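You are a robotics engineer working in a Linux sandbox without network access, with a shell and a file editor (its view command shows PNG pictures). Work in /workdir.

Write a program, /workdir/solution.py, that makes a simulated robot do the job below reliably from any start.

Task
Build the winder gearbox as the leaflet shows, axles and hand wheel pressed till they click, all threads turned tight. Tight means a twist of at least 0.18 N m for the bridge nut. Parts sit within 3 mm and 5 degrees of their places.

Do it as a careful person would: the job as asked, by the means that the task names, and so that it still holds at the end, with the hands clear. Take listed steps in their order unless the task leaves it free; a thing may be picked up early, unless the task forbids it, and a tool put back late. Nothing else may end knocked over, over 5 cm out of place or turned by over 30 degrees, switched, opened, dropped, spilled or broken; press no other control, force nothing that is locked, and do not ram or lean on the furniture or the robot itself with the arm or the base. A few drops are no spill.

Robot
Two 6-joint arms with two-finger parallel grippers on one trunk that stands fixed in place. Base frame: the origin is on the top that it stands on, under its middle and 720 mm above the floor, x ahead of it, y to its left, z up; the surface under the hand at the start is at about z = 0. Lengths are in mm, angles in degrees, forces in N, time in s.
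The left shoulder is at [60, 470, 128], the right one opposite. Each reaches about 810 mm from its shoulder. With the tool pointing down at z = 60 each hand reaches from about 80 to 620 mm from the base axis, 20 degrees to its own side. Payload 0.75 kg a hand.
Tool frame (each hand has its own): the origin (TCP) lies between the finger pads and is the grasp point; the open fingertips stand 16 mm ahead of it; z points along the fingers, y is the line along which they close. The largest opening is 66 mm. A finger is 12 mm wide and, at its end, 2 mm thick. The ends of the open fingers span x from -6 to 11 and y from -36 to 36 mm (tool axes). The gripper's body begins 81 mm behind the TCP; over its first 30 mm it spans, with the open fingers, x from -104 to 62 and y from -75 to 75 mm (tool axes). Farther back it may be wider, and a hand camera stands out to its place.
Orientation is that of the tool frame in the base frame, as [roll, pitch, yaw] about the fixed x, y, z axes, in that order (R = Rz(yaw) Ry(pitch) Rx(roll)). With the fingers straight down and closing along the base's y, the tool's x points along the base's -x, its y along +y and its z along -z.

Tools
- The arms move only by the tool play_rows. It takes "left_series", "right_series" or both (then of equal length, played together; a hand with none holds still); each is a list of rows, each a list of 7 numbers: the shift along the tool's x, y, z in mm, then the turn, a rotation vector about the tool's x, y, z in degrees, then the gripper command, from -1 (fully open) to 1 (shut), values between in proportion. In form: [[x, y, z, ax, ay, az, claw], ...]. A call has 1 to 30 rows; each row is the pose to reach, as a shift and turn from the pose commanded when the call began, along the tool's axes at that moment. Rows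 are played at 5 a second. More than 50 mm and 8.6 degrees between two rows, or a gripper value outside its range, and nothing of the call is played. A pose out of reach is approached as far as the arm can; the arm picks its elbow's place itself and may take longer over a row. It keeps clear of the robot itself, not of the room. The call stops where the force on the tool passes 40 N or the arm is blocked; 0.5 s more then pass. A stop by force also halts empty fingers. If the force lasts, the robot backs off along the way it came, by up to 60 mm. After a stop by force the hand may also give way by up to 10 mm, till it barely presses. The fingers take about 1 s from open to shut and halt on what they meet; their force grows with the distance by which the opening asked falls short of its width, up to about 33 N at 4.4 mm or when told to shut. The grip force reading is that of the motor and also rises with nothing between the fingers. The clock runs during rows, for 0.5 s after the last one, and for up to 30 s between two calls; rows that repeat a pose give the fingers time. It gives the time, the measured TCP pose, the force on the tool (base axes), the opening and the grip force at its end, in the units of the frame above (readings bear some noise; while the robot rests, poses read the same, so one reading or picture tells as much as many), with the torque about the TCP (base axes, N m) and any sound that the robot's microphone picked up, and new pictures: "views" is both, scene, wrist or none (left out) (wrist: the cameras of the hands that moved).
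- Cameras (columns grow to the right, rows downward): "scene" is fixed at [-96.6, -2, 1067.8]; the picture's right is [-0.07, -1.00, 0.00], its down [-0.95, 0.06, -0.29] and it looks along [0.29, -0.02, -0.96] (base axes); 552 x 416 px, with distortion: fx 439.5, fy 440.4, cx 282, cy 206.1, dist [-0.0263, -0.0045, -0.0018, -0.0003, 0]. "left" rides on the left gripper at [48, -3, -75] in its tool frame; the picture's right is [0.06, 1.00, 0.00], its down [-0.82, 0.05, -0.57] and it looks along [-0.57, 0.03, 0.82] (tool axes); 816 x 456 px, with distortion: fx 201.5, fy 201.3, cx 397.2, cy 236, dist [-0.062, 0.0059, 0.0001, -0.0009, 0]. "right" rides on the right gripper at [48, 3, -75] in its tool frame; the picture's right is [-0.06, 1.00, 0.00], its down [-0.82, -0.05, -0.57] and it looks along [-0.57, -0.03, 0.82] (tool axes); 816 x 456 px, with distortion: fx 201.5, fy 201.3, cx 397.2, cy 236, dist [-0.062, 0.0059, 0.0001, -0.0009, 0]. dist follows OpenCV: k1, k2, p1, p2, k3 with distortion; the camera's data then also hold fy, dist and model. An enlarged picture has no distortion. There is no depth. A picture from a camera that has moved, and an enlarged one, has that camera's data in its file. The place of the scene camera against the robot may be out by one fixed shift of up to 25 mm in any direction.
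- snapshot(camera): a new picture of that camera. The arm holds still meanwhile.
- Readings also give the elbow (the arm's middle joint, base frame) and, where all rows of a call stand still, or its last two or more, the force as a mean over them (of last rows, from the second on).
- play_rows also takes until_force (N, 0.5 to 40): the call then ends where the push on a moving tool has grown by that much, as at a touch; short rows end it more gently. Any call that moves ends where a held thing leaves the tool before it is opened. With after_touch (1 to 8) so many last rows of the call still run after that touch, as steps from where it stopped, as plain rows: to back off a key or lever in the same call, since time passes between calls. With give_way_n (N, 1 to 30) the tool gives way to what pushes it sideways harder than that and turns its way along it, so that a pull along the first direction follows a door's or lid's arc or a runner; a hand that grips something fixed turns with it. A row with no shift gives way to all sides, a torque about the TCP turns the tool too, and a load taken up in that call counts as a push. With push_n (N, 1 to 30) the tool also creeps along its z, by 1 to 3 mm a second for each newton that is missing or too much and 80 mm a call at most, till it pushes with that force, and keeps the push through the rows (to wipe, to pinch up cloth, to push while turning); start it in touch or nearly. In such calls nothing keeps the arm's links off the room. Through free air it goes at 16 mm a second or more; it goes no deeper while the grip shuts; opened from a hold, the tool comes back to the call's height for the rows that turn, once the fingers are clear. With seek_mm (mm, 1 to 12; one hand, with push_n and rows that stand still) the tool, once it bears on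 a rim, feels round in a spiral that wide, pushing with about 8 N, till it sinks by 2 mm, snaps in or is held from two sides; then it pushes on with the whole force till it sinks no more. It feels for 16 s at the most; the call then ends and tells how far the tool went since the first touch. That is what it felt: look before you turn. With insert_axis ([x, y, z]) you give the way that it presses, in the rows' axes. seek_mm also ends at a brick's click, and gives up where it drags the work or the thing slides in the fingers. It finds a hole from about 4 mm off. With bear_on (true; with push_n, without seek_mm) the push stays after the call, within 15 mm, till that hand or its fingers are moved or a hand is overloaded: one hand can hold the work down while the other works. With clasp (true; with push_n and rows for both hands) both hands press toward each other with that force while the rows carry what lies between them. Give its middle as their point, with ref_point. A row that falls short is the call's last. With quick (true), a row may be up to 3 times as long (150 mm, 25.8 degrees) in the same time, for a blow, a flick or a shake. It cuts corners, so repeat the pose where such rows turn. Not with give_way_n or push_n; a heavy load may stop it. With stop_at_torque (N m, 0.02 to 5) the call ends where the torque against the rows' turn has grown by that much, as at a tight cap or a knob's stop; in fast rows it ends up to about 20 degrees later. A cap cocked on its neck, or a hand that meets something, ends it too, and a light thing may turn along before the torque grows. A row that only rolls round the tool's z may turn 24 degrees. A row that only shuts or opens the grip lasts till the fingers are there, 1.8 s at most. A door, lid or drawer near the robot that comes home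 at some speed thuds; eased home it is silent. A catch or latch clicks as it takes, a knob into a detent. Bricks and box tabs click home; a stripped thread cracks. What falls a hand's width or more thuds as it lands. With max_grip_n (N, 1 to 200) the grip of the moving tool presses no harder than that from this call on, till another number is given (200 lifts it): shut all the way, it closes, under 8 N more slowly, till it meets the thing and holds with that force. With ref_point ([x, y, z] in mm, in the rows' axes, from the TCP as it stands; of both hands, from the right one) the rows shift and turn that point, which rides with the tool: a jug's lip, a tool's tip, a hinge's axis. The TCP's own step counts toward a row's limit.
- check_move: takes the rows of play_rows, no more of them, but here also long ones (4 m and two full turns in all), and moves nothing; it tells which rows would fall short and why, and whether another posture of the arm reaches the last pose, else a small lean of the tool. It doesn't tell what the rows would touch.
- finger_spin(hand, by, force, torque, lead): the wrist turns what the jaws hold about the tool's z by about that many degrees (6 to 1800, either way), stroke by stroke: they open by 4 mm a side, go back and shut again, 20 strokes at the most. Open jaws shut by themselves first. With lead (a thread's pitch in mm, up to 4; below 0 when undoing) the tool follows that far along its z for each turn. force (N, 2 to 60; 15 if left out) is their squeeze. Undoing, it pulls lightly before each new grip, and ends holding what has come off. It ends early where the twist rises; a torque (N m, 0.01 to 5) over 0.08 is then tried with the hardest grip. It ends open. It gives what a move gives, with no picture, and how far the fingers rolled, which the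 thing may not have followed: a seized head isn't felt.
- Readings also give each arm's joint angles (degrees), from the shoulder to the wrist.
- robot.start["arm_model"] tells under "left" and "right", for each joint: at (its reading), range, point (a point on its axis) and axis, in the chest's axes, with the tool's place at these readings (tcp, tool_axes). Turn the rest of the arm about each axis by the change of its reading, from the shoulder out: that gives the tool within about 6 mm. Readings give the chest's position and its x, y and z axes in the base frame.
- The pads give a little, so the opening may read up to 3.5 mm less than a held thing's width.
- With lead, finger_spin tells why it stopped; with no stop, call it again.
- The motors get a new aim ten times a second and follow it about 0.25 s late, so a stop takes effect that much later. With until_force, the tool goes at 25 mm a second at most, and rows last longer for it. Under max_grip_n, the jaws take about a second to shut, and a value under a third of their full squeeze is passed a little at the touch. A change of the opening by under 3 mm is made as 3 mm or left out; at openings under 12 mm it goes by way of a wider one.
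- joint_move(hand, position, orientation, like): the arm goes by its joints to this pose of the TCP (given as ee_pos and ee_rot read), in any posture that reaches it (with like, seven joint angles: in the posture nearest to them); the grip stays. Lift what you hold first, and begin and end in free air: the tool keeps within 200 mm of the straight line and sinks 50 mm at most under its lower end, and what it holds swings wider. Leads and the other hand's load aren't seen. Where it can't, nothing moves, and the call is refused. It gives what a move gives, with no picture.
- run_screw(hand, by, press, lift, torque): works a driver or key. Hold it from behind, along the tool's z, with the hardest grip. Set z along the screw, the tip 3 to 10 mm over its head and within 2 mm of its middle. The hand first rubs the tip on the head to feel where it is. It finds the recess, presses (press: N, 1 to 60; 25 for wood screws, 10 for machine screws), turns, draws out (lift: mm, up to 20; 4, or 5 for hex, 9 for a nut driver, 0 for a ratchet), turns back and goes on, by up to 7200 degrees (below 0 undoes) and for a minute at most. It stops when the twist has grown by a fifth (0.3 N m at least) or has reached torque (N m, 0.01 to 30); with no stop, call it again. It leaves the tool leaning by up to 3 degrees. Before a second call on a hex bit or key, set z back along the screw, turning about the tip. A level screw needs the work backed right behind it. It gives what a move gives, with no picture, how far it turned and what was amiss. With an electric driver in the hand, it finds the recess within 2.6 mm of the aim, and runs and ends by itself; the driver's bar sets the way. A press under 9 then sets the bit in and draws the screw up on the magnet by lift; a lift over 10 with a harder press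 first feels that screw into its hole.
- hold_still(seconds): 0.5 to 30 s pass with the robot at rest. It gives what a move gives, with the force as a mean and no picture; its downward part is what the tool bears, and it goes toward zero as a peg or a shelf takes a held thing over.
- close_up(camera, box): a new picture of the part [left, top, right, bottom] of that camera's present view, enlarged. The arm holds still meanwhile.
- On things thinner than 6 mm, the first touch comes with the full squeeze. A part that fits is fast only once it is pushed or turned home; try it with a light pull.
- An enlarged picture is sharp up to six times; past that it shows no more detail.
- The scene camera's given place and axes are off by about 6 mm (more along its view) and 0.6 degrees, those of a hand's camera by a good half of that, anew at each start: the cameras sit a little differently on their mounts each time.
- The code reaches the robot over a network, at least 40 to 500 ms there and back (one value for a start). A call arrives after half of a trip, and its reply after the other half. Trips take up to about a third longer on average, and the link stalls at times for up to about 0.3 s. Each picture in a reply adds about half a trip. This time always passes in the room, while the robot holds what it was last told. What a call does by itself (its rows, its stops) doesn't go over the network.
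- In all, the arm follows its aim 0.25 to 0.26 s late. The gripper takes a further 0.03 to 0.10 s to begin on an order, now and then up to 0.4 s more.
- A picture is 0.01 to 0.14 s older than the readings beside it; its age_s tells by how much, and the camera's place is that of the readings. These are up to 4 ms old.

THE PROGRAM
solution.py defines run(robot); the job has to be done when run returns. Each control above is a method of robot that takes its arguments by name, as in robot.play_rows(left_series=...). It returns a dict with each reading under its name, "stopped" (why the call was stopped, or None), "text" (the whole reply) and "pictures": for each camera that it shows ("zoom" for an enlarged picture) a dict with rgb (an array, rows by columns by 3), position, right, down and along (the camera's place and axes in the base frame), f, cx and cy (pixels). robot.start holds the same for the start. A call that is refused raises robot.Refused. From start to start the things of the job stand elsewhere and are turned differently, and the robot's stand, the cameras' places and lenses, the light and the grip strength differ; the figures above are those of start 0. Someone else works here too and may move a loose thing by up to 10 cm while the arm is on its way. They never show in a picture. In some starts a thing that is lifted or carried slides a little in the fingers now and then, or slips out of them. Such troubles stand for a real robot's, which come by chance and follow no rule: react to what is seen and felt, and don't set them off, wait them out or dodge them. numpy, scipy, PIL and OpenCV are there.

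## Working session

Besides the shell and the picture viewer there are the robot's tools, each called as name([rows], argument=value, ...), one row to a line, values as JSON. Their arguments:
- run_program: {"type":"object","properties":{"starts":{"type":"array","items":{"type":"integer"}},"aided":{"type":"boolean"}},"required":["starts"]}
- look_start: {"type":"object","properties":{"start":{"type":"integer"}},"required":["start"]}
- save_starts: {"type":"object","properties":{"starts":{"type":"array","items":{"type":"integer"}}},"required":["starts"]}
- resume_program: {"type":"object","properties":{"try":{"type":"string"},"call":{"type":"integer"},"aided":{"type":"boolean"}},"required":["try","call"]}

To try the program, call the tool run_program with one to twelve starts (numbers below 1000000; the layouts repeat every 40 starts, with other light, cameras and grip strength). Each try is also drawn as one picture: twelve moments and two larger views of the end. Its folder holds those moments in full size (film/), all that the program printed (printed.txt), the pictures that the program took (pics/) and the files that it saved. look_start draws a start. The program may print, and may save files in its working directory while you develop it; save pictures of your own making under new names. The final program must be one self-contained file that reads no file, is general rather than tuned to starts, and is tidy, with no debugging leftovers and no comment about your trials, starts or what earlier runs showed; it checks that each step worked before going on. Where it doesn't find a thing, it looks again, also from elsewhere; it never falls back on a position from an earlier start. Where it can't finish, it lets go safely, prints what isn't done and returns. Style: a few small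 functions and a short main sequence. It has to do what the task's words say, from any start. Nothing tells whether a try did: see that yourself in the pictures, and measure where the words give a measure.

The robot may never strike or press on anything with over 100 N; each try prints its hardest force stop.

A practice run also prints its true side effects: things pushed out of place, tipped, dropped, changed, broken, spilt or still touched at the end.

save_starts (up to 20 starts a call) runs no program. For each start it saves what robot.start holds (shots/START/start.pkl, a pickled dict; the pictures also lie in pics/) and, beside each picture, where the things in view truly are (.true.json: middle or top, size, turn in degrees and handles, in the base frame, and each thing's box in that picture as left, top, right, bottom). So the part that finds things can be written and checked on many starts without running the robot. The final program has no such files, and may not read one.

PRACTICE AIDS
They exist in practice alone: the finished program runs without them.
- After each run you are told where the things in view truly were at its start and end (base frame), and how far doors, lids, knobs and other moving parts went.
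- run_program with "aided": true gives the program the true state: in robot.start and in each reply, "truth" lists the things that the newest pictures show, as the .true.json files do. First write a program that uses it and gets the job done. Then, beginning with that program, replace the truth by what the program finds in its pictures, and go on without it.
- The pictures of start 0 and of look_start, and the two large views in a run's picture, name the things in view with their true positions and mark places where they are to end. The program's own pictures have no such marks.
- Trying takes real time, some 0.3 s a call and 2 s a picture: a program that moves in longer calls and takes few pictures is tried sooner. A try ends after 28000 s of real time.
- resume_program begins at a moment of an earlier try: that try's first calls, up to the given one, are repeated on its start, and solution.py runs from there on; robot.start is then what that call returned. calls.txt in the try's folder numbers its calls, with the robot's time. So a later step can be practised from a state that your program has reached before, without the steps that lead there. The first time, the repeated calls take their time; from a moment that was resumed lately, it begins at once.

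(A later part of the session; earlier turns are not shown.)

```bash
cd /workdir && cat src/e_cal.py src/f_plan.py src/g_find.py
```

```text
# ---------------------------------------------------------------- calibration

Sight = namedtuple("Sight", "arm q view points uv normal")


def adjust(arms, bed, sights):
    """Fits both arms' faults and the bed's place to what was seen of the bed."""
    doubt = np.tile([1.8] * 6 + [0.4] * 3 + [0.25] * 3, 2)

    def misfit(x):
        B, off = pose((*x[24:26], 0), (0, 0, x[26])), []
        for s in sights:
            camera = s.arm.tool(s.q, x[:12] if s.arm is arms[0] else x[12:24]) @ s.arm.mount
            off.append(((s.view.pixels(carry(B, s.points), camera) - s.uv) * s.normal).sum(1))
        return np.r_[np.concatenate(off), 0.6 * x[:24] / doubt]

    count = sum(len(s.uv) for s in sights)
    x = np.r_[arms[0].fault, arms[1].fault, bed.T[:2, 3], heading(bed.T[:3, 0])]
    x = least_squares(misfit, x, loss=lambda z: lenient(z, count), f_scale=max(0.3, 40 / count), max_nfev=25).x
    arms[0].fault, arms[1].fault, bed.at = x[:12], x[12:24], pose((*x[24:26], 0), (0, 0, x[26]))
    for s in sights:
        s.view.fingers.at = s.arm.tool(s.q, s.arm.fault)
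        s.view.T = s.view.fingers.at @ s.arm.mount


def find_rings(view):
    """The middles of the bed's teal and blue rings, or None."""
    r = norm(square(26), axis=2)
    ring = np.exp(-(r - 15.5) ** 2 / 4) - np.exp(-(r - 11) ** 2 / 4) - np.exp(-(r - 20) ** 2 / 4)
    cells, colours = view.plan(BED_TOP)
    pairs = combinations(peaks(cells, resemblance(colours @ (-1, 0.5, 0.5), ring), 6), 2)
    score, places = max((((a + b) / 2 - (norm(p - q) - 4 * PITCH) ** 2 / 1000, np.array([p, q]))
                         for (a, p), (b, q) in pairs), key=first)
    P('rings', score)
    rims = np.log(view.sample(view.pixels(places[:, None] + circle(15.5, 0)[:, :3])))
    return places[np.argsort(np.median(rims @ (0, -1, 1), axis=1))] if score > 0.52 else None


def calibrate(bench):
    """Finds the bed, then looks at it from many postures to learn where the hands truly are."""
    bed, sights = bench.bed, []
    teal, blue = next((rings for rings in map(find_rings, bench.tour()) if rings is not None), (None, None))
    if teal is None:
        raise Trouble("the bed is not to be seen")
    bed.at = pose((teal + blue) / 2 * [1, 1, 0], (0, 0, heading(blue - teal)))
    rings = np.array([(-2 * PITCH, 0, BED_TOP), (2 * PITCH, 0, BED_TOP)])
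    for arm in bench.arms:
        bench.make_way(arm)
        for back, height, roll, lean in ((70, 200, 0, 0), (40, 150, 70, 0), (40, 150, -70, 0), (160, 130, 0, 25),
                                         (0, 210, 140 * arm.side, 0)):
            away = (bed.place - SHOULDER * [1, arm.side, 0]) * [1, 1, 0]
            place = bed.place - unit(away) * max(back, norm(away) - 500) + UP * height
            place[0] = min(place[0], 330)
            arm.travel(downward(place, heading(away) + 180 + roll, lean), rest=4)
            if not arm.fingers_seen:
                arm.find_fingers()
            view = arm.look(bed.cage(25))
            found = find_rings(view)
            if found is not None:
                scale = norm(found[0] - view.T[:3, 3]) / view.f[0]
                sights.append(Sight(arm, arm.q, view, rings.repeat(2, 0), view.pixels(found).repeat(2, 0),
                                    np.tile(np.eye(2), (2, 1)) * scale))
                adjust(bench.arms, bed, sights)
    for reach in (2.5, 1.5, 1.0, 0.7):
        for i, s in enumerate(sights):
            edges = s.view.outline([bed], bench.things)
            sights[i] = Sight(*s[:3], carry(inv(bed.T), edges[:, :3]), *trace(s.view, edges, reach))
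        adjust(bench.arms, bed, sights)
    P('calibrated', len(sights), bench.arms[0].fault[:6], bench.arms[1].fault[:6], untwist(bed.T))


# ---------------------------------------------------------------- room for the hand

Grip = namedtuple("Grip", "height width")
GRIPS = {"axle": Grip(27, 6), "short spacer": Grip(4, 13), "medium spacer": Grip(10, 13),
         "long spacer": Grip(18, 13), "pillar": Grip(36, 13), "input gear": Grip(52, 14),
         "double gear": Grip(11.5, 27), "output gear": Grip(13, 30.6), "bridge": Grip(1, 30),
         "nut": Grip(6.5, 26), "hand wheel": Grip(7, 42)}
CLEAR = 95.0  # whatever is carried this high passes over everything
HAND_BOXES = np.array([[(-35, -75, -111), (30, 75, -81)], [(-120, -25, -140), (-60, 25, -88)],
                       [(30, -25, -110), (62, 25, -68)], [(-45, -40, -240), (45, 40, -111)]], float)
HAND_CORNERS = np.array([np.where((i & 1, i & 2, i & 4), *box) for box in HAND_BOXES for i in range(8)])
STANDS = (0, 40, 270, 300), (0, 24, 57, 300)  # heights, and how far the stands at the back lean away there
TRUNK = np.vstack([circle(45, z) for z in (20, 60)] + [circle(22, z, -z / 4) for z in range(80, 400, 20)]
                  + [circle(radius, z) + np.r_[SHOULDER * [1, side, 0], 0, 0, 0] for side in (1, -1)
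                     for radius, z in ((110, 10), (110, 50), (110, 88), (85, 88), (55, 130), (55, 180))])[:, :3]


def hand_at(point, yaw, lean=0):
    """The tool's pose with the fingertips at this point."""
    return downward(point, yaw, lean) @ pose(-TIP)


def strain(T, side):
    """How awkward this pose is for an arm; infinite out of reach."""
    span = norm(wrist_of(T, side))
    if span > 592:
        return np.inf
    q = joints_for(T, side)
    if abs(q[5]) > 160 or abs(q[0]) > 150 or not 15 < q[4] < 122:
        return np.inf
    return (q[5] / 110) ** 2 + (max(0, span - 555) / 25) ** 2


def clearance(T, opening, points, backdrop):
    """How near the hand comes to these points and to the leaning backdrop on its way down to T."""
    p = carry(inv(T), points - UP * np.arange(0, 60, 12)[:, None, None])
    boxes = [np.maximum(low - p, p - high).max(-1).min() for low, high in HAND_BOXES]
    x, _, z = carry(T, HAND_CORNERS).T
    return min(Fingers(opening).gap(p).min(), *boxes, (backdrop + np.interp(z, *STANDS) - x).min())


def stance(bench, arm, foot, grip, lean, yaws, part):
    """The cost and yaw of the best way for this arm to take this grip on what stands at `foot`."""
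    if norm(foot - SHOULDER * [1, arm.side, 0]) > 570 + 4 * abs(lean):
        return np.inf, 0
    points = np.vstack([TRUNK] + [carry(thing.T, thing.shape.rims[::3, :3]) for thing in bench.others(part)
                                  if norm((thing.place - foot)[:2]) > 5 and not isinstance(thing.shape, Plate)])
    points = np.vstack([points[norm((points - foot)[:, :2], axis=1) < 260], -999 * UP])
    options = [(np.inf, 0)]
    for yaw in yaws:
        low, high = (hand_at((*foot[:2], z + grip.height), yaw, lean) for z in (foot[2], CLEAR))
        cost = max(strain(low, arm.side), strain(high, arm.side))
        if cost < min(options)[0]:
            room = clearance(low, grip.width + 12, points, bench.backdrop + 20 * (part.name == "bridge"))
            options.append((cost + max(0, 14 - room) ** 2 / 20 + 30 * (room < 0), yaw))
    return min(options)


ALL_ROUND = range(0, 360, 15)
Move = namedtuple("Move", "cost arm lean pick_yaw place_yaw goal")


def best_move(bench, part, start, goal, leans):
    """The handiest way for one arm to bring a part from one pose to another."""
    best, ways = Move(np.inf, *[None] * 5), [(ALL_ROUND, ALL_ROUND)]
    if part.name == "bridge":
        ways = [[[heading(T[:3, 0]) + flip] for T in (start, goal)] for flip in (0, 180)]
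    for lean, arm, yaws in product(leans, bench.arms, ways):
        cost, chosen = abs(lean) / 6, []
        for T, choice in zip((start, goal), yaws):
            if cost < best.cost:
                extra, yaw = stance(bench, arm, T[:3, 3], GRIPS[part.name], lean, choice, part)
                cost, chosen = cost + extra, chosen + [yaw]
        if cost < best.cost:
            best = Move(cost, arm, lean, *chosen, goal)
    return best


LEANS = 0, 8, -8, 16, -16, 24, -24


def stops(bench, part):
    """Where a part may be set down on its way: an axle in a free hole, anything else on the bare table."""
    if part.name == "axle":
        holes = [bench.bed.T @ shift(i * PITCH, 0, AXLE_FOOT) for i in range(-2, 3)]
        return [T for T in holes if all(norm(T[:3, 3] - thing.place) > 5 for thing in bench.things)]
    spots = np.array(list(product(range(95, 320, 20), range(-300, 301, 25), [2])), float)
    room = np.min([thing.gap(spots + UP * thing.place[2]) for thing in bench.others(part) + bench.rests], axis=0)
    spots = sorted(spots[room > part.shape.half[0] + 16], key=lambda spot: norm(abs(spot) - SHOULDER * [1, -1, 0]))
    return [shift(x, y, 0) for x, y, _ in spots[:40]]


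def next_move(bench, part, goal, straight):
    """The move to the goal, or to a stop on the way there if two moves are handier than one."""
    last_leans = [0] if part.name == "nut" else LEANS
    best = best_move(bench, part, part.T, goal, last_leans)
    least = best.cost - {"hand wheel": 1, "bridge": 99}.get(part.name, 3)
    for stop in stops(bench, part) if least > 0 and not (straight and least < np.inf) else ():
        second = best_move(bench, part, stop, goal, last_leans[:2])
        if second.cost < least and norm((stop - goal)[:3, 3]) > 5:
            first = best_move(bench, part, part.T, stop, LEANS)
            if first.cost + second.cost < least:
                best, least = first, first.cost + second.cost
    if best.cost == np.inf:
        raise Trouble(f"the {part.name} is out of reach")
    return best


# ---------------------------------------------------------------- finding things

WHITE, TEAL = (1, 1, 1), (0.35, 0.61, 0.61)
PAINTS = {"rack": (0.73, 0.6, 0.45), "bridge": (0.78, 0.2, 0.22), "double gear": (1.03, 0.54, 0.32),
          "output gear": (0.34, 0.47, 0.83), "hand wheel": TEAL, "input gear": TEAL, "pillar": (0.7, 0.57, 0.27),
          "nut": (0.25, 0.25, 0.25), "long spacer": WHITE, "medium spacer": WHITE, "short spacer": WHITE}


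def best_guess(bench, view, part, moves, turns=(0,), blur=0.5):
    """Which of these shifts and turns of a part, with what rides on it, the picture bears out best: (score, pose)."""
    family, options = bench.family(part), []
    screens = [thing for thing in bench.things if thing not in family and norm(thing.place - part.place) < 200]
    for turn in turns:
        guess = [Thing(thing.name, part.T @ spin(2, turn) @ inv(part.T) @ thing.T) for thing in family]
        scores = match(view, view.outline(guess, screens * (part is not bench.bed)), moves, blur)
        options.append((scores.max(), pose(moves[scores.argmax()]) @ part.T @ spin(2, turn)))
    return max(options, key=first)


def painted(view, name, T):
    """How well the colour on top of what stands at T suits this part, up to 1."""
    colours = view.sample(view.pixels(carry(T, SHAPES[name].patch))[None])[0]
    off = np.log(np.median(np.nan_to_num(colours, nan=1), axis=0) / view.white / PAINTS[name])
    return np.exp(-off.var() / 0.2 ** 2 - off.mean() ** 2 / 1.3 ** 2)


def sightings(view, name):
    """Where something of this part's outline and colour shows in the picture, as (score, pose, view)."""
    shape, paint, found = SHAPES[name], np.log(PAINTS[name]), []
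    cells, colours = view.plan(shape.face + REST_TOP * (name == "bridge"))
    field = colours @ unit(paint - paint.mean() + 0.001)
    around = square(shape.half[0] + 8)
    bore = norm(around, axis=2) < 2.9
    for yaw in range(0, 180, 20) if isinstance(shape, Plate) else [0]:
        gap = shape.gap(carry(spin(2, -yaw), around + UP * (shape.face - 0.1)))
        outside = (gap > 0) * (gap < 3 + shape.half[1] / 4) * (10 * bore + (name != "nut"))
        for score, place in peaks(cells, resemblance(field, (gap < 0) - outside), 24 if name == "nut" else 8):
            T = pose(place - UP * shape.face, (0, 0, yaw))
            found.append((score * painted(view, name, T), T, view))
    return found


def refine(bench, views, view, part):
    """Fits a roughly placed part to a picture; a plate, whose holes repeat, also along its length and end for end."""
    if isinstance(part.shape, Plate):
        part.T = best_guess(bench, view, part, grid(24, 2), np.arange(-12, 13, 3), 1.2)[1]
        view = max(views, key=lambda view: len(view.outline([part])) - norm(view.T[:3, 3] - part.place) / 10)
    part.T = best_guess(bench, view, part, grid(5, 0.8), part.shape.turns)[1]
    if isinstance(part.shape, Plate):
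        moves = np.array(list(product(np.arange(-80, 80, 0.8), (-0.8, 0, 0.8), [0]))) @ part.T[:3, :3].T
        part.T = best_guess(bench, view, part, moves, (0, 180))[1]


def candidates(bench, views, part):
    """Poses that the part may have, the likeliest first, with how well all the pictures bear them out."""
    plate, tried, options = isinstance(part.shape, Plate), [], []
    for score, T, view in sorted((s for view in views for s in sightings(view, part.name)), key=first, reverse=True):
        if score < 0.2 or len(tried) == (4 if plate else 16):
            break
        if all(norm(T[:3, 3] - place) > 4 + 20 * plate for place in tried) and bench.is_free(T[:3, 3]):
            tried.append(T[:3, 3])
            part.T = T
            refine(bench, views, view, part)
            scores = [best_guess(bench, view, part, grid(4, 0.8))[0] * painted(view, part.name, part.T)
                      for view in views if not view.hides(carry(part.T, part.shape.patch), []).any()]
            options.append((sum(scores) / (len(scores) + 1), part.T))
            part.T = NOWHERE
    return sorted(options, key=first, reverse=True)


def survey(bench):
    """Finds the bed and all that stands loose on the table; what is in doubt gets a close look."""
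    views, parts = list(bench.tour()), [thing for thing in bench.things if thing.name in PAINTS and thing.base is None]
    view = max(views, key=lambda view: len(view.outline([bench.bed])))
    if best_guess(bench, view, bench.bed, grid(8, 1))[0] < 0.3:
        bench.bed.T = best_guess(bench, view, bench.bed, grid(112, 4), np.arange(-45, 46, 3), 2.5)[1]
        bench.bed.T = best_guess(bench, view, bench.bed, grid(6, 0.8), np.arange(-2, 2.1, 0.5))[1]
    if any(map(bench.held, bench.arms)):
        return
    rack, along = bench.rack, bench.rack.T[:3, 0]
    for part in parts:
        part.lose()
    for name in PAINTS:
        missing = [part for part in parts if part.name == name]
        for support, T in candidates(bench, views, missing[0]) if missing else ():
            if missing and support > 0.1 and bench.is_free(T[:3, 3]):
                missing[0].T = T
                P('found', name, support, T[:3, 3], heading(T[:3, 0]))
                if support > 0.22 and "spacer" not in name or confirm(bench, missing[0]):
                    missing.pop(0)
                else:
                    missing[0].T = NOWHERE
    if rack.T[:3, 0] @ along < 0:
        rack.T = rack.T @ spin(2, 180)
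    bench.rests += [Thing("rest", part.T @ shift(0, 0, -REST_TOP)) for part in parts if part.name == "bridge"]
    bench.backdrop = max(bench.backdrop, *(part.place[0] + 38 for part in parts))


def confirm(bench, part):
    """Looks at a part from close by and from two sides, which shows whether it has the right height."""
    move, rays, top = best_move(bench, part, part.T, part.T, LEANS), [], part.place[2] + part.shape.height
    if move.cost == np.inf:
        return False
    arm, inward = move.arm, np.array([250, 300 * move.arm.side, 0]) - part.place
    hover(bench, move, part)
    for aside in (0, 90 * np.sign(inward @ arm.T[:3, 1])):
        if aside:
            arm.glide(pose(unit(inward) * 20) @ arm.T @ shift(0, aside, 0), step=25, rest=4)
        if not locate(bench, arm, part, 12):
            return False
        rays.append((carry(arm.T, arm.mount[:3, 3]), part.place + UP * part.shape.height))
    (eye, seen), (other_eye, other_seen) = rays
    along = np.linalg.lstsq(np.c_[seen - eye, other_eye - other_seen], other_eye - eye, rcond=None)[0][0]
    meeting = eye + along * (seen - eye)
    P('confirm', meeting - UP * top)
    part.T = pose(meeting - UP * part.shape.height - part.place) @ part.T
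    return abs(meeting[2] - top) < 4.5


def locate(bench, arm, part, reach):
    """Looks for a part within `reach` of where it should stand; returns whether it is there."""
    view = arm.look(part.cage(reach + 3))
    guess = Thing(part.name, best_guess(bench, view, part, grid(reach, 0.8), part.shape.turns)[1])
    edges = view.outline([guess], bench.others(part))
    T, share = fit(view, guess.T, edges, np.array([3, 3, 1, 0.3, 0.3, 3]), (1, 0.6, 0.4))
    if share > 0.25:
        part.T = pose(T[:3, 3], (0, 0, heading(T[:3, 0])))
    return share > 0.25


def support(view, things, screens=()):
    """How well the picture bears out that these things stand where they are thought to, up to 1."""
    return match(view, view.outline(things, screens), np.zeros((1, 3)), 0.4)[0]


def see_bed(bench, view):
    """Finds the bed afresh in this picture."""
    bed, options = bench.bed, []
    before = bed.T
    for reach in (0, 12):
        bed.T = best_guess(bench, view, bed, grid(reach, 1))[1]
        edges = view.outline(bench.family(bed), bench.things)
        bed.T = fit(view, bed.T, edges, np.array([2, 2, 0.5, 0.1, 0.1, 0.5]), (2.5, 1.5, 1, 0.6, 0.4))[0]
        options.append((support(view, bench.family(bed), bench.things), bed.T))
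        bed.T = before
        if options[0][0] > 0.7:
            break
    score, T = max(options, key=first)
    P('  bed', score)
    if score < 0.45:
        raise Trouble("the bed is not where it was")
    bed.T = T


def see_held(view, arm, part):
    """Checks how the part sits in the fingers, between which it may have slid or tipped."""
    def fitted(T, doubt, favour):
        T = fit(view, T, view.outline([Thing(part.name, T)]), np.array(doubt), (1, 0.6, 0.4))[0]
        return support(view, [Thing(part.name, T)]) + favour, T

    moves = np.array(list(product(np.arange(-6, 6.1, 0.5), [0], range(-9, 10)))) @ arm.T[:3, :3].T
    pivot, options = arm.T @ pose(TIP), [fitted(part.T, (0.5, 0.5, 0.5, 0.3, 0.3, 3), 0.1)]
    for tilt in range(-15, 16, 3) if options[0][0] < 0.85 else ():
        tipped = pivot @ spin(1, tilt) @ inv(pivot) @ part.T
        scores = match(view, view.outline([Thing(part.name, tipped)]), moves, 0.4)
        options.append(fitted(pose(moves[scores.argmax()]) @ tipped, (1.5,) * 5 + (3,), -abs(tilt) / 70))
    score, T = max(options, key=first)
    P('held', options[0][0], score, untwist(inv(arm.T) @ T @ inv(part.at))[3:], (inv(arm.T) @ T - part.at)[:3, 3])
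    part.T = T
    mark(view, view.outline([part]), 'held')


def see_seated(bench, arm, part):
    """Checks that the part just let go stands on its seat."""
    view = arm.look(part.cage(30))
    see_bed(bench, view)
    score, T = best_guess(bench, view, part, grid(1, 0.5), part.shape.turns, 0.4)
    P('seated', score)
    mark(view, view.outline([Thing(part.name, T)], bench.others(part)), 'seated')
    if score < (0.45 if part.name == "axle" else 0.25):
        part.lose()
        raise Trouble(f"the {part.name} is not on its seat")
```

```bash
cd /workdir && cat src/h_job.py
```

```text
# ---------------------------------------------------------------- the bench

Step = namedtuple("Step", "name x z entry")  # a seat on the bed, and the height at which the part meets its pin
LEAFLET = [*(Step("axle", i * PITCH, AXLE_FOOT, BED_TOP) for i in range(-2, 3)),
           Step("short spacer", 0, 16, 70), Step("medium spacer", PITCH, 16, 70), Step("long spacer", 2 * PITCH, 16, 70),
           Step("input gear", -2 * PITCH, 16, 70), Step("double gear", -PITCH, 16, 70), Step("double gear", 0, 25, 70),
           Step("double gear", PITCH, 34, 70), Step("output gear", 2 * PITCH, 43, 70),
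           Step("pillar", -STUD_X, 16, 78), Step("pillar", STUD_X, 16, 78), Step("bridge", 0, 64, 78),
           Step("nut", -STUD_X, 70, 81), Step("nut", STUD_X, 70, 81), Step("hand wheel", -2 * PITCH, 75, 83)]


class Bench:
    """The two arms and all that is known to stand on the table."""

    def __init__(self, robot):
        readings = dict(robot.start)
        self.arms = [Arm(robot, side, readings) for side in (1, -1)]
        self.bed, self.rack = Thing("bed", NOWHERE), Thing("rack", NOWHERE)
        self.backdrop, self.rests, self.tours, self.last, self.loose = 340, [], 0, LEAFLET[0], 0
        self.things = [self.bed, self.rack, *(Thing("stud", shift(x, 0, BED_TOP), self.bed) for x in (-STUD_X, STUD_X)),
                       *(Thing("axle", shift(38 * i, 0, AXLE_FOOT), self.rack) for i in range(-2, 3)),
                       *(Thing(step.name, NOWHERE) for step in LEAFLET if step.name != "axle")]

    def others(self, part):
        return [thing for thing in self.things if thing is not part]

    def family(self, part):
        """The part and what rides on it, but for what may turn its teeth any way."""
        return [part] + [thing for thing in self.things if thing.base is part and len(thing.shape.turns) != 8 and thing.name != "nut"]

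    def is_free(self, place):
        return all(thing.gap(place + UP) > 5 for thing in self.things)

    def held(self, arm):
        return next((thing for thing in self.things if thing.base is arm), None)

    def open_steps(self):
        """What is left to do, in order; the farthest axle hole comes first, so that the nearer ones can pass axles on."""
        steps = [step for step in LEAFLET if all(thing.step != step for thing in self.things)]
        axles = sorted((step for step in steps if step.name == "axle"),
                       key=lambda step: -norm(carry(self.bed.T, (step.x, 0, 0)) - SHOULDER))
        return axles + steps[len(axles):]

    def unclicked(self):
        fits = [thing for thing in self.things if thing.step and thing.name in ("axle", "hand wheel")]
        return fits if sum(arm.clicks for arm in self.arms) + self.loose < len(fits) else []

    def make_way(self, arm):
        """Parks the other arm."""
        for other in self.arms:
            parking = downward((250, 470 * other.side, 230), 180)
            if other is not arm and norm((other.T - parking)[:3, 3]) > 40:
                other.travel(parking, rest=0)

    def tour(self):
        """Pictures of the whole table top, taken from other places each time."""
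        aside = (0, 0, 30, -25)[self.tours % 4]
        self.tours += 1
        for arm in [arm for arm in self.arms if not self.held(arm)]:
            self.make_way(arm)
            arm.opening = 66
            for x, y in ((320, 120), (125, 100), (135, 260), (320, 300), (300, 500)):
                arm.travel(downward((x, (y + aside) * arm.side, 270), 180 + aside), rest=4)
                yield arm.look()


# ---------------------------------------------------------------- handling


def holds(arm, part):
    return abs(arm.width + 1.5 - GRIPS[part.name].width) < 2.7


def approach(move, part, height):
    """The hand's pose with the fingertips so high above the part's foot."""
    yaw = move.pick_yaw
    if part.name == "bridge":
        yaw += wrap(2 * (heading(part.T[:3, 0]) - yaw)) / 2
    return hand_at(part.place + UP * height, yaw, move.lean) @ shift(TIP[0] * (part.name == "nut"), 0, 0)


def hover(bench, move, part):
    bench.make_way(move.arm)
    move.arm.opening = GRIPS[part.name].width + 12
    move.arm.travel(approach(move, part, CLEAR + 5 - part.place[2]), rest=4)


def pick(bench, move, part):
    arm, grip = move.arm, GRIPS[part.name]
    hover(bench, move, part)
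    for reach, height, step in ((12, part.shape.height + 8, 20), (3, grip.height, 8)):
        if not locate(bench, arm, part, reach):
            raise Trouble(f"the {part.name} is not where it was")
        arm.lower(approach(move, part, height), step, rest=4 if reach > 3 else 2)
    held = inv(arm.T) @ part.T
    arm.grip(0)
    P('gripped', arm.width, carry(inv(held), TIP))
    if not holds(arm, part):
        raise Trouble(f"the fingers missed the {part.name}")
    held[1, 3] -= carry(held, UP * grip.height)[1]
    part.origin, part.base, part.at, part.step = part.T, arm, held, None
    part.place_yaw, part.lean = move.place_yaw, move.lean
    arm.glide(pose(UP * 20) @ arm.T, rest=0)
    arm.glide(pose(UP * max(0, CLEAR - part.place[2])) @ arm.T, step=30, rest=0)


def let_go(arm, part, base, T):
    arm.glide(arm.T, rest=0)
    arm.grip(arm.width + 12, max_grip_n=200)
    part.base = base
    part.T = T
    arm.rise(CLEAR + 15, rest=3)


def turned_to_place(part, place):
    """The pose that the held part gets at this place when the hand turns as planned."""
    return pose(place, (0, 0, heading((downward(place, part.place_yaw, part.lean) @ part.at)[:3, 0])))


def set_down(bench, part, T):
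    """Stands the held part on the table."""
    arm = part.base
    arm.travel(pose(UP * CLEAR) @ T @ inv(part.at), rest=0)
    arm.glide(pose(UP * 18) @ T @ inv(part.at), step=25, rest=4)
    see_held(arm.look(part.cage(8)), arm, part)
    arm.lower(pose(UP * 5) @ T @ inv(part.at))
    arm.glide(pose(-UP - arm.lag) @ T @ inv(part.at), step=3)
    let_go(arm, part, None, T)


FEELERS = (0, 0), (0, 0), (1.3, 0), (-1.3, 0), (0, 1.3), (0, -1.3), (2.5, 0), (-2.5, 0)


class Fitting:
    """A held part on its way to its seat on the bed."""

    def __init__(self, bench, part, step):
        self.bench, self.arm, self.part, self.step = bench, part.base, part, step
        self.seat = shift(step.x, 0, step.z)
        if part.name != "bridge":
            self.seat = inv(bench.bed.T) @ turned_to_place(part, carry(bench.bed.T, self.seat[:3, 3]))
            self.seat = pose(self.seat[:3, 3], (0, 0, heading(self.seat[:3, 0])))

    @property
    def height(self):
        return carry(inv(self.bench.bed.T), self.part.place)[2]

    def hand(self, z, turn=0):
        return self.bench.bed.T @ shift(0, 0, z - self.step.z) @ self.seat @ spin(2, turn) @ inv(self.part.at)

    def come_over(self):
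        self.bench.make_way(self.arm)
        self.arm.travel(self.hand(max(CLEAR, self.step.entry + 34)), rest=0)

    def line_up(self, above):
        """Holds the part over its seat and looks at both in one picture."""
        arm, part, bed = self.arm, self.part, self.bench.bed
        arm.glide(self.hand(self.step.entry + above), step=12, rest=4)
        if part.name == "input gear":
            arm.grip(0, max_grip_n=3)
        if not holds(arm, part):
            raise Trouble(f"the {part.name} has slipped")
        view = arm.look(np.vstack([part.cage(6), carry(bed.T, grid(42, 84) + (self.step.x, 0, BED_TOP))]))
        see_held(view, arm, part)
        see_bed(self.bench, view)

    def coax(self):
        """Works a part that has caught on the bevel further in; returns whether it is in."""
        arm = self.arm
        for force in (0, 0, 12, 0) if self.part.name != "input gear" else (0,):
            if self.height < self.step.entry - 3.5:
                return True
            if force:
                arm.glide(arm.T, rest=0)
                arm.push(force, self.part.place)
            else:
                arm.glide(pose(-UP * (3 + max(0, arm.lag[2]))) @ arm.T, step=2)
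            tip('coax', self)
        return self.height < self.step.entry - 3.5

    def enter(self):
        """Starts the part on its pin or in its hole, feeling round if it does not go at once."""
        arm, part, entry = self.arm, self.part, self.step.entry
        for aside in FEELERS:
            self.line_up(18)
            arm.lower(self.hand(entry + 5) @ shift(*aside, 0), rest=2)
            arm.dip(part.at[:3, 3], carry(self.hand(entry) @ shift(*aside, 0), part.at[:3, 3]), 7)
            tip('enter', self)
            entered = self.coax()
            if part.name == "input gear":
                see_held(arm.look(part.cage(12)), arm, part)
            if entered and self.height < entry - 3.5:
                return
        raise Trouble(f"the {part.name} does not go on")

    def drop(self):
        """Lets the part fall the last bit onto its pin, which a push aside would spring out of the bed."""
        arm, entry = self.arm, self.step.entry
        self.line_up(18)
        self.line_up(7)
        for _ in range(8):
            if not 2 < self.height - entry < 5:
                arm.glide(pose(UP * np.clip(entry + 3.5 - self.height, -2, 2)) @ arm.T, step=1)
            point = self.part.at[:3, 3]
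            arm.centre(point, carry(self.hand(self.height), point), 0.35)
            tip('drop', self)
            if self.height - entry < 6 and norm(carry(inv(self.bench.bed.T @ self.seat), self.part.place)[:2]) < 0.4:
                break
        arm.grip(arm.width + 5)

    def sink(self):
        """Lowers the part to its seat, turning a gear till its teeth mesh."""
        self.arm.glide(self.hand(self.step.z - 1), step=8)
        tip('down', self)
        for turn in (3, 6, 9, 12, 15, 9, 3, -3) if "gear" in self.part.name else (0, 0):
            if self.height > self.step.z + 4:
                self.arm.glide(self.hand(self.height - 3 - 3 * (not turn), turn=turn), rest=1)
                tip(turn, self)
        if self.height > self.step.z + 4:
            raise Trouble(f"the {self.part.name} does not go down")

    def release(self):
        let_go(self.arm, self.part, self.bench.bed, self.bench.bed.T @ self.seat)


def tighten(arm):
    """Runs the held nut down its stud, stroke by stroke, and turns it tight."""
    start, turned, drag = arm.T, 0, []
    for _ in range(12):
        arm.play([np.r_[arm.aim(pose(-UP * (2 + min(turned / 360, 4.5))) @ start)[:5], arm.command[5]]])
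        begun = arm.q[5]
        if arm.roll(150, 10.1, stop_at_torque=0.15):
            drag.append(arm.reading("moment")[2])
        else:
            for _ in range(15):
                arm.roll(arm.command[5] + 1, 2)
                if arm.reading("moment")[2] > np.median(drag or [0.15]) + TIGHT:
                    P('tight', turned + arm.q[5] - begun, arm.reading('moment')[2], np.array(drag), carry(inv(start), arm.T[:3, 3]))
                    return
        turned += arm.q[5] - begun
        P('turned', turned, carry(inv(start), arm.T[:3, 3]), arm.reading('ft_force'), arm.reading('moment')[2])
        arm.grip(38)
        arm.roll(-150, 22)
        arm.grip(0)
    raise Trouble("a nut does not come tight")


TIGHT = 0.27  # N m, with a margin for the reading's noise


def press(bench, part):
    """Presses on a part's top with the shut fingertips till it clicks.

    The hand wheel is met with one edge, right on its middle, or the gear under it would pry its axle loose."""
    lean, point = (0, TIP) if part.name == "axle" else (3, TIP + (4, 0, 0))

    def top(above=0):
        return carry(part.T, UP * (part.shape.height + above))

    def hand(above):
        return downward(top(above), yaw, lean) @ pose(-point)

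    _, yaw, arm = min(((*stance(bench, arm, top(), Grip(0, 0), lean, ALL_ROUND, part), arm) for arm in bench.arms), key=first)
    P('press', part.name, part.at[0, 3], arm.name, yaw)
    bench.make_way(arm)
    arm.opening = 0
    arm.travel(hand(35), rest=4)
    see_bed(bench, arm.look(carry(bench.bed.T, grid(42, 84) + (part.at[0, 3], 0, 40))))
    for _ in range(3):
        pops = arm.pops
        arm.lower(hand(20))
        arm.lower(hand(5), rest=2)
        arm.dip(point, top(1.5), 0)
        arm.click(top(), 26 if part.name == "axle" else 36)
        P('pressed', (carry(arm.T, point) - top()) @ arm.T[:3, :3])
        arm.ease(top())
        if arm.pops == pops or part.name != "axle":
            break
    arm.rise(CLEAR + 15)


# ---------------------------------------------------------------- the job


def fetch(bench, step):
    """Takes up a part for this step; what is out of one hand's reach is passed on by way of a stop."""
    for straight in (False, True):
        goal = bench.bed.T @ shift(step.x, 0, step.z)
        parts = [t for t in bench.things if t.name == step.name and not t.step and t.place[2] > NOWHERE[2, 3] / 2]
        if not parts:
            raise Trouble(f"the {step.name} is not to be seen")
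        part = min(parts, key=lambda part: best_move(bench, part, part.T, goal, LEANS).cost)
        move = next_move(bench, part, goal, straight)
        P('move', part.name, part.place, move.cost, move.arm.name, move[2:5], move.goal is goal)
        pick(bench, move, part)
        if move.goal is goal:
            return part
        if part.name == "axle":
            fitting = Fitting(bench, part, step._replace(x=carry(inv(bench.bed.T), move.goal[:3, 3])[0]))
            fitting.come_over()
            fitting.enter()
            fitting.release()
        else:
            set_down(bench, part, turned_to_place(part, move.goal[:3, 3]))
    raise Trouble(f"the {step.name} is out of reach")


def install(bench, step):
    part = next(filter(None, map(bench.held, bench.arms)), None) or fetch(bench, step)
    arm, fitting = part.base, Fitting(bench, part, step)
    clicks = arm.clicks
    checkpoint(bench, 'held')
    try:
        fitting.come_over()
        if part.name == "hand wheel":
            fitting.drop()
        else:
            fitting.enter()
        if part.name == "nut":
            tighten(arm)
        elif part.name not in ("input gear", "hand wheel"):
            fitting.sink()
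        if part.name == "axle" and arm.clicks <= clicks:
            arm.click(part.place, 12)
    except Trouble as trouble:
        P('SLIP?', trouble, arm.width)
        if holds(arm, part) or norm((part.place - carry(bench.bed.T, (step.x, 0, 0)))[:2]) > 10:
            raise
    fitting.release()
    part.step, bench.last = step, step
    see_seated(bench, arm, part)


def click_home(bench):
    """Presses axles and hand wheel, those nearest to the last work first, till every one has clicked and stayed so."""
    fitted = {thing.name: thing for thing in bench.things if thing.step}
    parts = sorted(bench.unclicked(), key=lambda part: (abs(part.step.x - bench.last.x), part.name == "axle"))
    parts = [part for part in parts if part.step != LEAFLET[0] or "input gear" not in fitted]
    nearest = [part for part in parts if part.step.x == bench.last.x]
    for part in nearest + (parts if bench.last.x != LEAFLET[0].x or "input gear" not in fitted else []):
        if bench.unclicked():
            press(bench, part)
    if bench.unclicked() and "input gear" in fitted and "bridge" not in fitted:
        gear = fitted["input gear"]
        move = min((best_move(bench, gear, gear.T, stop, LEANS) for stop in stops(bench, gear)), key=first)
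        pick(bench, move, gear)
        set_down(bench, gear, turned_to_place(gear, move.goal[:3, 3]))
        bench.last = LEAFLET[0]
    elif bench.unclicked():
        P('TROUBLE loose')
        bench.loose += 1


def clear_hands(bench):
    """Lifts both hands out of the work and notes what they have lost."""
    for arm in bench.arms:
        part = bench.held(arm)
        if part and not holds(arm, part):
            part.lose()
        if not bench.held(arm):
            arm.grip(min(66, arm.width + 12), max_grip_n=200)
        if carry(arm.T, TIP)[2] < CLEAR + 60:
            arm.rise(CLEAR + 60)


def build(bench):
    setbacks = 0
    while bench.unclicked() or bench.open_steps():
        checkpoint(bench, 'click' if bench.unclicked() else bench.open_steps()[0])
        try:
            if bench.unclicked() and not any(map(bench.held, bench.arms)):
                click_home(bench)
            else:
                install(bench, bench.open_steps()[0])
        except Trouble as trouble:
            setbacks += 1
            P('TROUBLE', trouble)
            if setbacks > LIMIT:
                raise
            clear_hands(bench)
            survey(bench)


def withdraw(bench):
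    """Puts back what is still held and parks both hands."""
    clear_hands(bench)
    for part in filter(None, map(bench.held, bench.arms)):
        set_down(bench, part, part.origin)
    bench.make_way(None)


def main(bench):
    for stages in ((calibrate, survey, build), (withdraw,)):
        try:
            for stage in stages:
                stage(bench)
        except Trouble as trouble:
            print("Stopped:", trouble)
    undone = [f"fitting the {step.name}" for step in bench.open_steps()]
    if bench.loose or bench.unclicked():
        undone.append("clicking every axle and the hand wheel home")
    print("Not done: " + ", ".join(undone) if undone else "The gearbox is built.")
    P('DONE' if not undone else 'TROUBLE undone %s' % undone[:2])
```

```bash
cd /workdir && cat src/dev.py src/x_exp.py tmp/full.sh tmp/mk.sh tmp/ed.py tmp/brief.py tmp/ex.py tmp/t43.py tmp/t60.py
```

```text
import pickle, os, time, traceback
np.set_printoptions(suppress=True, linewidth=200, precision=2)
LOG = []; OUT = []; BASE = [0]
class Rec:
    def __init__(s, robot): s.r = robot; s.start = robot.start; s.Refused = robot.Refused; s.last = robot.start; LOG.append(('start', {}, robot.start))
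    def __getattr__(s, n):
        def f(**k):
            try: r = getattr(s.r, n)(**k)
            except Exception as e: P('REFUSED', n, str(e)[:200]); raise
            LOG.append((n, k, r))
            if 'left_ee_pos' in r: s.last = r
            if r.get('stopped'): P('STOP', r['stopped'][:200])
            for l in r['text'].split('\n'):
                if l.startswith('heard'): P(l)
            return r
        return f
def N(): return len(LOG) - 1 + BASE[0]
def P(*a): OUT.append('[%d] ' % N() + ' '.join(('%.2f' % x if isinstance(x, (float, np.floating)) else str(x)) for x in a))
VIEWS = []
def save():
    for n, k, r in LOG: r.pop('pictures', None) if n != 'start' else None
    pickle.dump(LOG, open('log.pkl', 'wb')); open('out.txt', 'w').write('\n'.join(OUT) + '\n'); pickle.dump(VIEWS, open('views.pkl', 'wb'))
def mark(v, pts, name, im=None, col=(0, 0, 255)):
    if im is None: im = (255 * ((v.rgb[..., ::-1] - 8) / 255) ** 0.7).astype(np.uint8).copy()
    for u in v.pixels(pts[:, :3]): cv2.circle(im, (int(u[0] * 8), int(u[1] * 8)), 7, col, -1, cv2.LINE_AA, 3)
    cv2.imwrite('m%03d_%s.jpg' % (N(), name), im); return im
def say(A, tag):
    r = A.robot.last; extra = [l for l in r['text'].split('\n') if not l.startswith(('left_', 'right_', 'chest', 'time', 'left joints', 'right joints', 'stops so', 'stopped'))]
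    P(tag, 't', r['time'], 'at', A.T[:3, 3], 'F', A.reading('ft_force'), 'M', A.reading('moment'), 'w', A.width, '|', (r['stopped'] or '')[:110], extra or '')
def tip(tag, f):
    P(tag, untwist(inv(f.bench.bed.T @ f.seat) @ f.part.T)[:5], 'F', f.arm.reading('ft_force'), 'w', f.arm.width)
def dump(bench):
    idx = lambda b: None if b is None else ('arm', b.side) if isinstance(b, Arm) else bench.things.index(b)
    return dict(arms=[{n: np.copy(getattr(a, n)) if n in ('fault', 'mount') else getattr(a, n) for n in a.__dict__ if n not in ('robot', 'readings')} for a in bench.arms],
                things=[(t.name, t.at.copy(), idx(t.base), {k: v for k, v in ((k, tuple(v) if isinstance(v, tuple) else v) for k, v in t.__dict__.items()) if k not in ('name', 'at', 'base', 'shape')}) for t in bench.things],
                other={k: tuple(v) if isinstance(v, tuple) else [t.at for t in v] if k == 'rests' else v for k, v in bench.__dict__.items() if k not in ('arms', 'bed', 'rack', 'things')})
def checkpoint(bench, tag=''):
    pickle.dump(dump(bench), open('s%03d.pkl' % N(), 'wb')); P('=====', tag, 't', bench.arms[0].readings['time']); open('out.txt', 'w').write('\n'.join(OUT) + '\n')
def restore(bench, st):
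    arms = bench.arms
    for a, d in zip(arms, st['arms']):
        if 'clicks' in d: d['snaps'] = d.pop('clicks')
        a.__dict__.update(d)
    things = [Thing(n, at) for n, at, *_ in st['things']]
    for t, (_, _, b, extra) in zip(things, st['things']):
        t.base = None if b is None else things[b] if isinstance(b, int) else arms[b[1] < 0]; t.__dict__.update(extra); t.step = t.step and Step(*t.step)
    bench.bed, bench.rack = things[:2]; bench.things = things; bench.__dict__.update(st['other']); bench.rests = [Thing('rest', T) for T in bench.rests]; bench.last = Step(*st['other'].get('last', LEAFLET[0])); return bench
BENCH = [None]
def begin(robot, run=None, call=0):
    rb = Rec(robot); BASE[0] = call; bench = BENCH[0] = Bench(rb)
    if run: restore(bench, pickle.load(open(f'/workdir/runs/{run}/s{call:03d}.pkl', 'rb')))
    return rb, bench.arms, bench
_fit, _look = fit, Arm.look
def fit(view, T, edges, *a):
    F, share = _fit(view, T, edges, *a); import sys; who = sys._getframe(1).f_code.co_name
    if who != 'fitted': P('  fit', who, len(edges), share, untwist(inv(T) @ F)[[0, 1, 2, 5]])
    if len(edges) and who != 'fitted': mark(view, moved(F @ inv(T), edges), who)
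    return F, share
def look(self, points=None):
    v = _look(self, points); import sys
    VIEWS.append(dict(n=N(), who=sys._getframe(1).f_code.co_name, side=self.side, T=v.T, tool=self.T, q=self.q, width=self.width, f=v.f, centre=v.centre, state=dump(BENCH[0]) if BENCH[0] else None, truth=LOG[-1][2].get('truth'))); return v
Arm.look = look
def guarded(f):
    def run(robot):
        try: f(robot)
        except Exception: P(traceback.format_exc()[-900:])
        finally:
            if BENCH[0]: checkpoint(BENCH[0], 'end')
            save()
    return run
GL=[]; _glide=Arm.glide
def glide(self, T, step=10, rest=2, **o):
    q0=self.q; c0=self.command; goal=self.aim(T)
    try: _glide(self, T, step, rest, **o)
    finally: GL.append(dict(n=N(), side=self.side, q0=q0, c0=c0, goal=goal, c=self.command, q=self.q, step=step, rest=rest, F=self.reading('ft_force'))); pickle.dump(GL, open('gl.pkl','wb'))
Arm.glide=glide
LIMIT = 5
def snap(bench, arm, part, m=25, tag='done'):
    v = arm.look(part.cage(m)); mark(v, v.outline([part], bench.things), tag); return v
def truths(*names):
    for t in LOG[-1][2].get('truth') or []:
        if any(n in t['name'] for n in names): P('   truth', t['name'], t['centre'], t['size'], 'yaw', t['yaw'], 'tilt', t['tilt'], t.get('foot_top_z'))
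cd /workdir; sh tmp/mk.sh <<'EOF'
@guarded
def run(robot):
    rb, arms, bench = begin(robot)
    main(bench)
EOF
cd /workdir; cat src/[a-w]_*.py src/dev.py src/x_exp.py - > solution.py
def sub(p, old, new):
    p='/workdir/src/'+p+'.py'; s=open(p).read(); assert s.count(old)==1, (p, s.count(old), old[:60]); open(p,'w').write(s.replace(old,new))
def cut(p, a, b, new):
    p='/workdir/src/'+p+'.py'; s=open(p).read(); i=s.index(a); j=s.index(b,i+1) if b else len(s); open(p,'w').write(s[:i]+new+s[j:])
import sys,glob,re
for d in sorted(glob.glob(f'/workdir/runs/{sys.argv[1]}*')):
    try: L=open(d+'/out.txt').read().split('\n')
    except: print(d,'no out'); continue
    o=[]; last=''
    for l in L:
        m=re.match(r'\[(\d+)\] (.*)',l)
        if not m: 
            if l.strip(): last=l.strip()[:120]
            continue
        n,t=m.groups()
        if t.startswith('====='):
            k=re.match(r"===== Step\(name='(.*?)', x=(?:np.float64\()?(-?\d+)",t)
            if k: o.append(' |%s:%s%s'%(n,''.join(w[0] for w in k.group(1).split()).upper(),k.group(2)))
            elif 'click' in t: o.append(' |%s:click'%n)
            elif 'end' in t: o.append(' END@%s %s %s'%(n,t.split()[-1],last))
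        elif t.startswith('enter'): o.append('.')
        elif t.startswith('heard'): o.append(' '+t[7:])
        elif t.startswith('press'): o.append(' P%d'%float(re.search(r'-?[\d.]+',t).group()))
        elif t.startswith('move') and t.endswith('False'): o.append(' relay')
        elif re.match(r'-?\d+ \[',t): o.append('~')
        elif t.startswith(('TROUBLE','STOP','REFUSED','DONE')) and 'torque' not in t: o.append('\n   <%s %s>'%(n,t[:100]))
    print(d[14:],''.join(o))
import sys,re,pickle
run,a,b=sys.argv[1],int(sys.argv[2]),int(sys.argv[3]); names=sys.argv[4].split(',') if len(sys.argv)>4 else []
L=pickle.load(open(f'/workdir/runs/{run}/log.pkl','rb')); lines=open(f'/workdir/runs/{run}/out.txt').read().split('\n')
base=int(re.findall(r'\[(\d+)\] ===== end',' '.join(lines))[0])-len(L)+1
cen=[]
for l in lines:
    m=re.match(r'\[(\d+)\] (.*)',l)
    if not m or not a<=int(m.group(1))<=b: continue
    n,t=int(m.group(1)),m.group(2)
    if 'centre' in t: cen.append(re.sub(r'\s+',' ',t[9:])); continue
    if t.startswith('found') or 'fit see_held' in t: continue
    tr=''
    if t.startswith(('enter','held','down','click','heard','gripped')): tr=[(x['centre'],x['tilt']) for x in L[n-base][2].get('truth') or [] if any(k in x['name'] for k in names) and ('axle' not in x['name'] or x['centre'][2]>38.5)]
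    if cen and t.startswith(('enter','click')): t+=' c%d%s'%(len(cen),cen[-1]); cen=[]
    print(n,re.sub(r'\s+',' ',t)[:170],tr or '')
exec(open('/workdir/tmp/off.py').read())
_views=views
for f in ('d_arm','e_cal','f_plan','g_find','h_job'): exec(open(f'/workdir/src/{f}.py').read())
exec(open('/workdir/src/dev.py').read().split('_fit, _look')[0])
views=_views
class R: start={}
def bench_of(v): return restore(Bench(R),v.state)
exec(open('/workdir/tmp/t43.py').read())
import re,sys
TN={'axle':'gear axle','nut':'bridge nut','bridge':'gearbox bridge'}
rows=[]
for run in sorted(glob.glob('/workdir/runs/%s*'%sys.argv[1])):
    run=run.split('/')[-1]; out=open(f'/workdir/runs/{run}/out.txt').read()
    V=pickle.load(open(f'/workdir/runs/{run}/views.pkl','rb'))
    class v: pass
    for d in V:
        if d['who'] not in('line_up','set_down','enter'): continue
        v.state=d['state']; b=bench_of(v)
        part=[t for t in b.things if t.base in b.arms][0]; T=d['tool']@part.at
        tr=[t for t in d['truth'] or [] if t['name']==TN.get(part.name,part.name)]; tb=[t for t in d['truth'] or [] if t['name']=='gearbox bed']
        m=re.search(r'\[%d\] held (\S+) (\S+) \[(.*?)\] \[(.*?)\]'%d['n'],out)
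        if not m: continue
        s0,s1=float(m[1]),float(m[2]); rot=np.array(m[3].split(),float); mv=np.array(m[4].split(),float)
        err=tilt=None
        if tr and tb:
            c=carry(T,UP*part.shape.height/2)-carry(b.bed.T,UP*39)
            t=min(tr,key=lambda t:norm(np.array(t['centre'])-tb[0]['centre']-c)); e=np.array(t['centre'])-tb[0]['centre']-c
            if norm(e)<30: err=e@d['tool'][:3,:3]; tilt=t['tilt']
        rows.append((run,d['n'],part.name,s0,s1,rot,mv,err,tilt))
        if norm(mv)>1.5 or norm(rot[:2])>1.5 or s0<0.5 or (tilt or 0)>2: print(run[4:],d['n'],d['who'],part.name,s0,s1,'rot',rot[:2],'mv',mv,'true',None if err is None else err.round(1),tilt)
for n in {r[2] for r in rows}: print(n,np.percentile([r[3] for r in rows if r[2]==n],[0,10,50,90]),sum(r[2]==n for r in rows))
```

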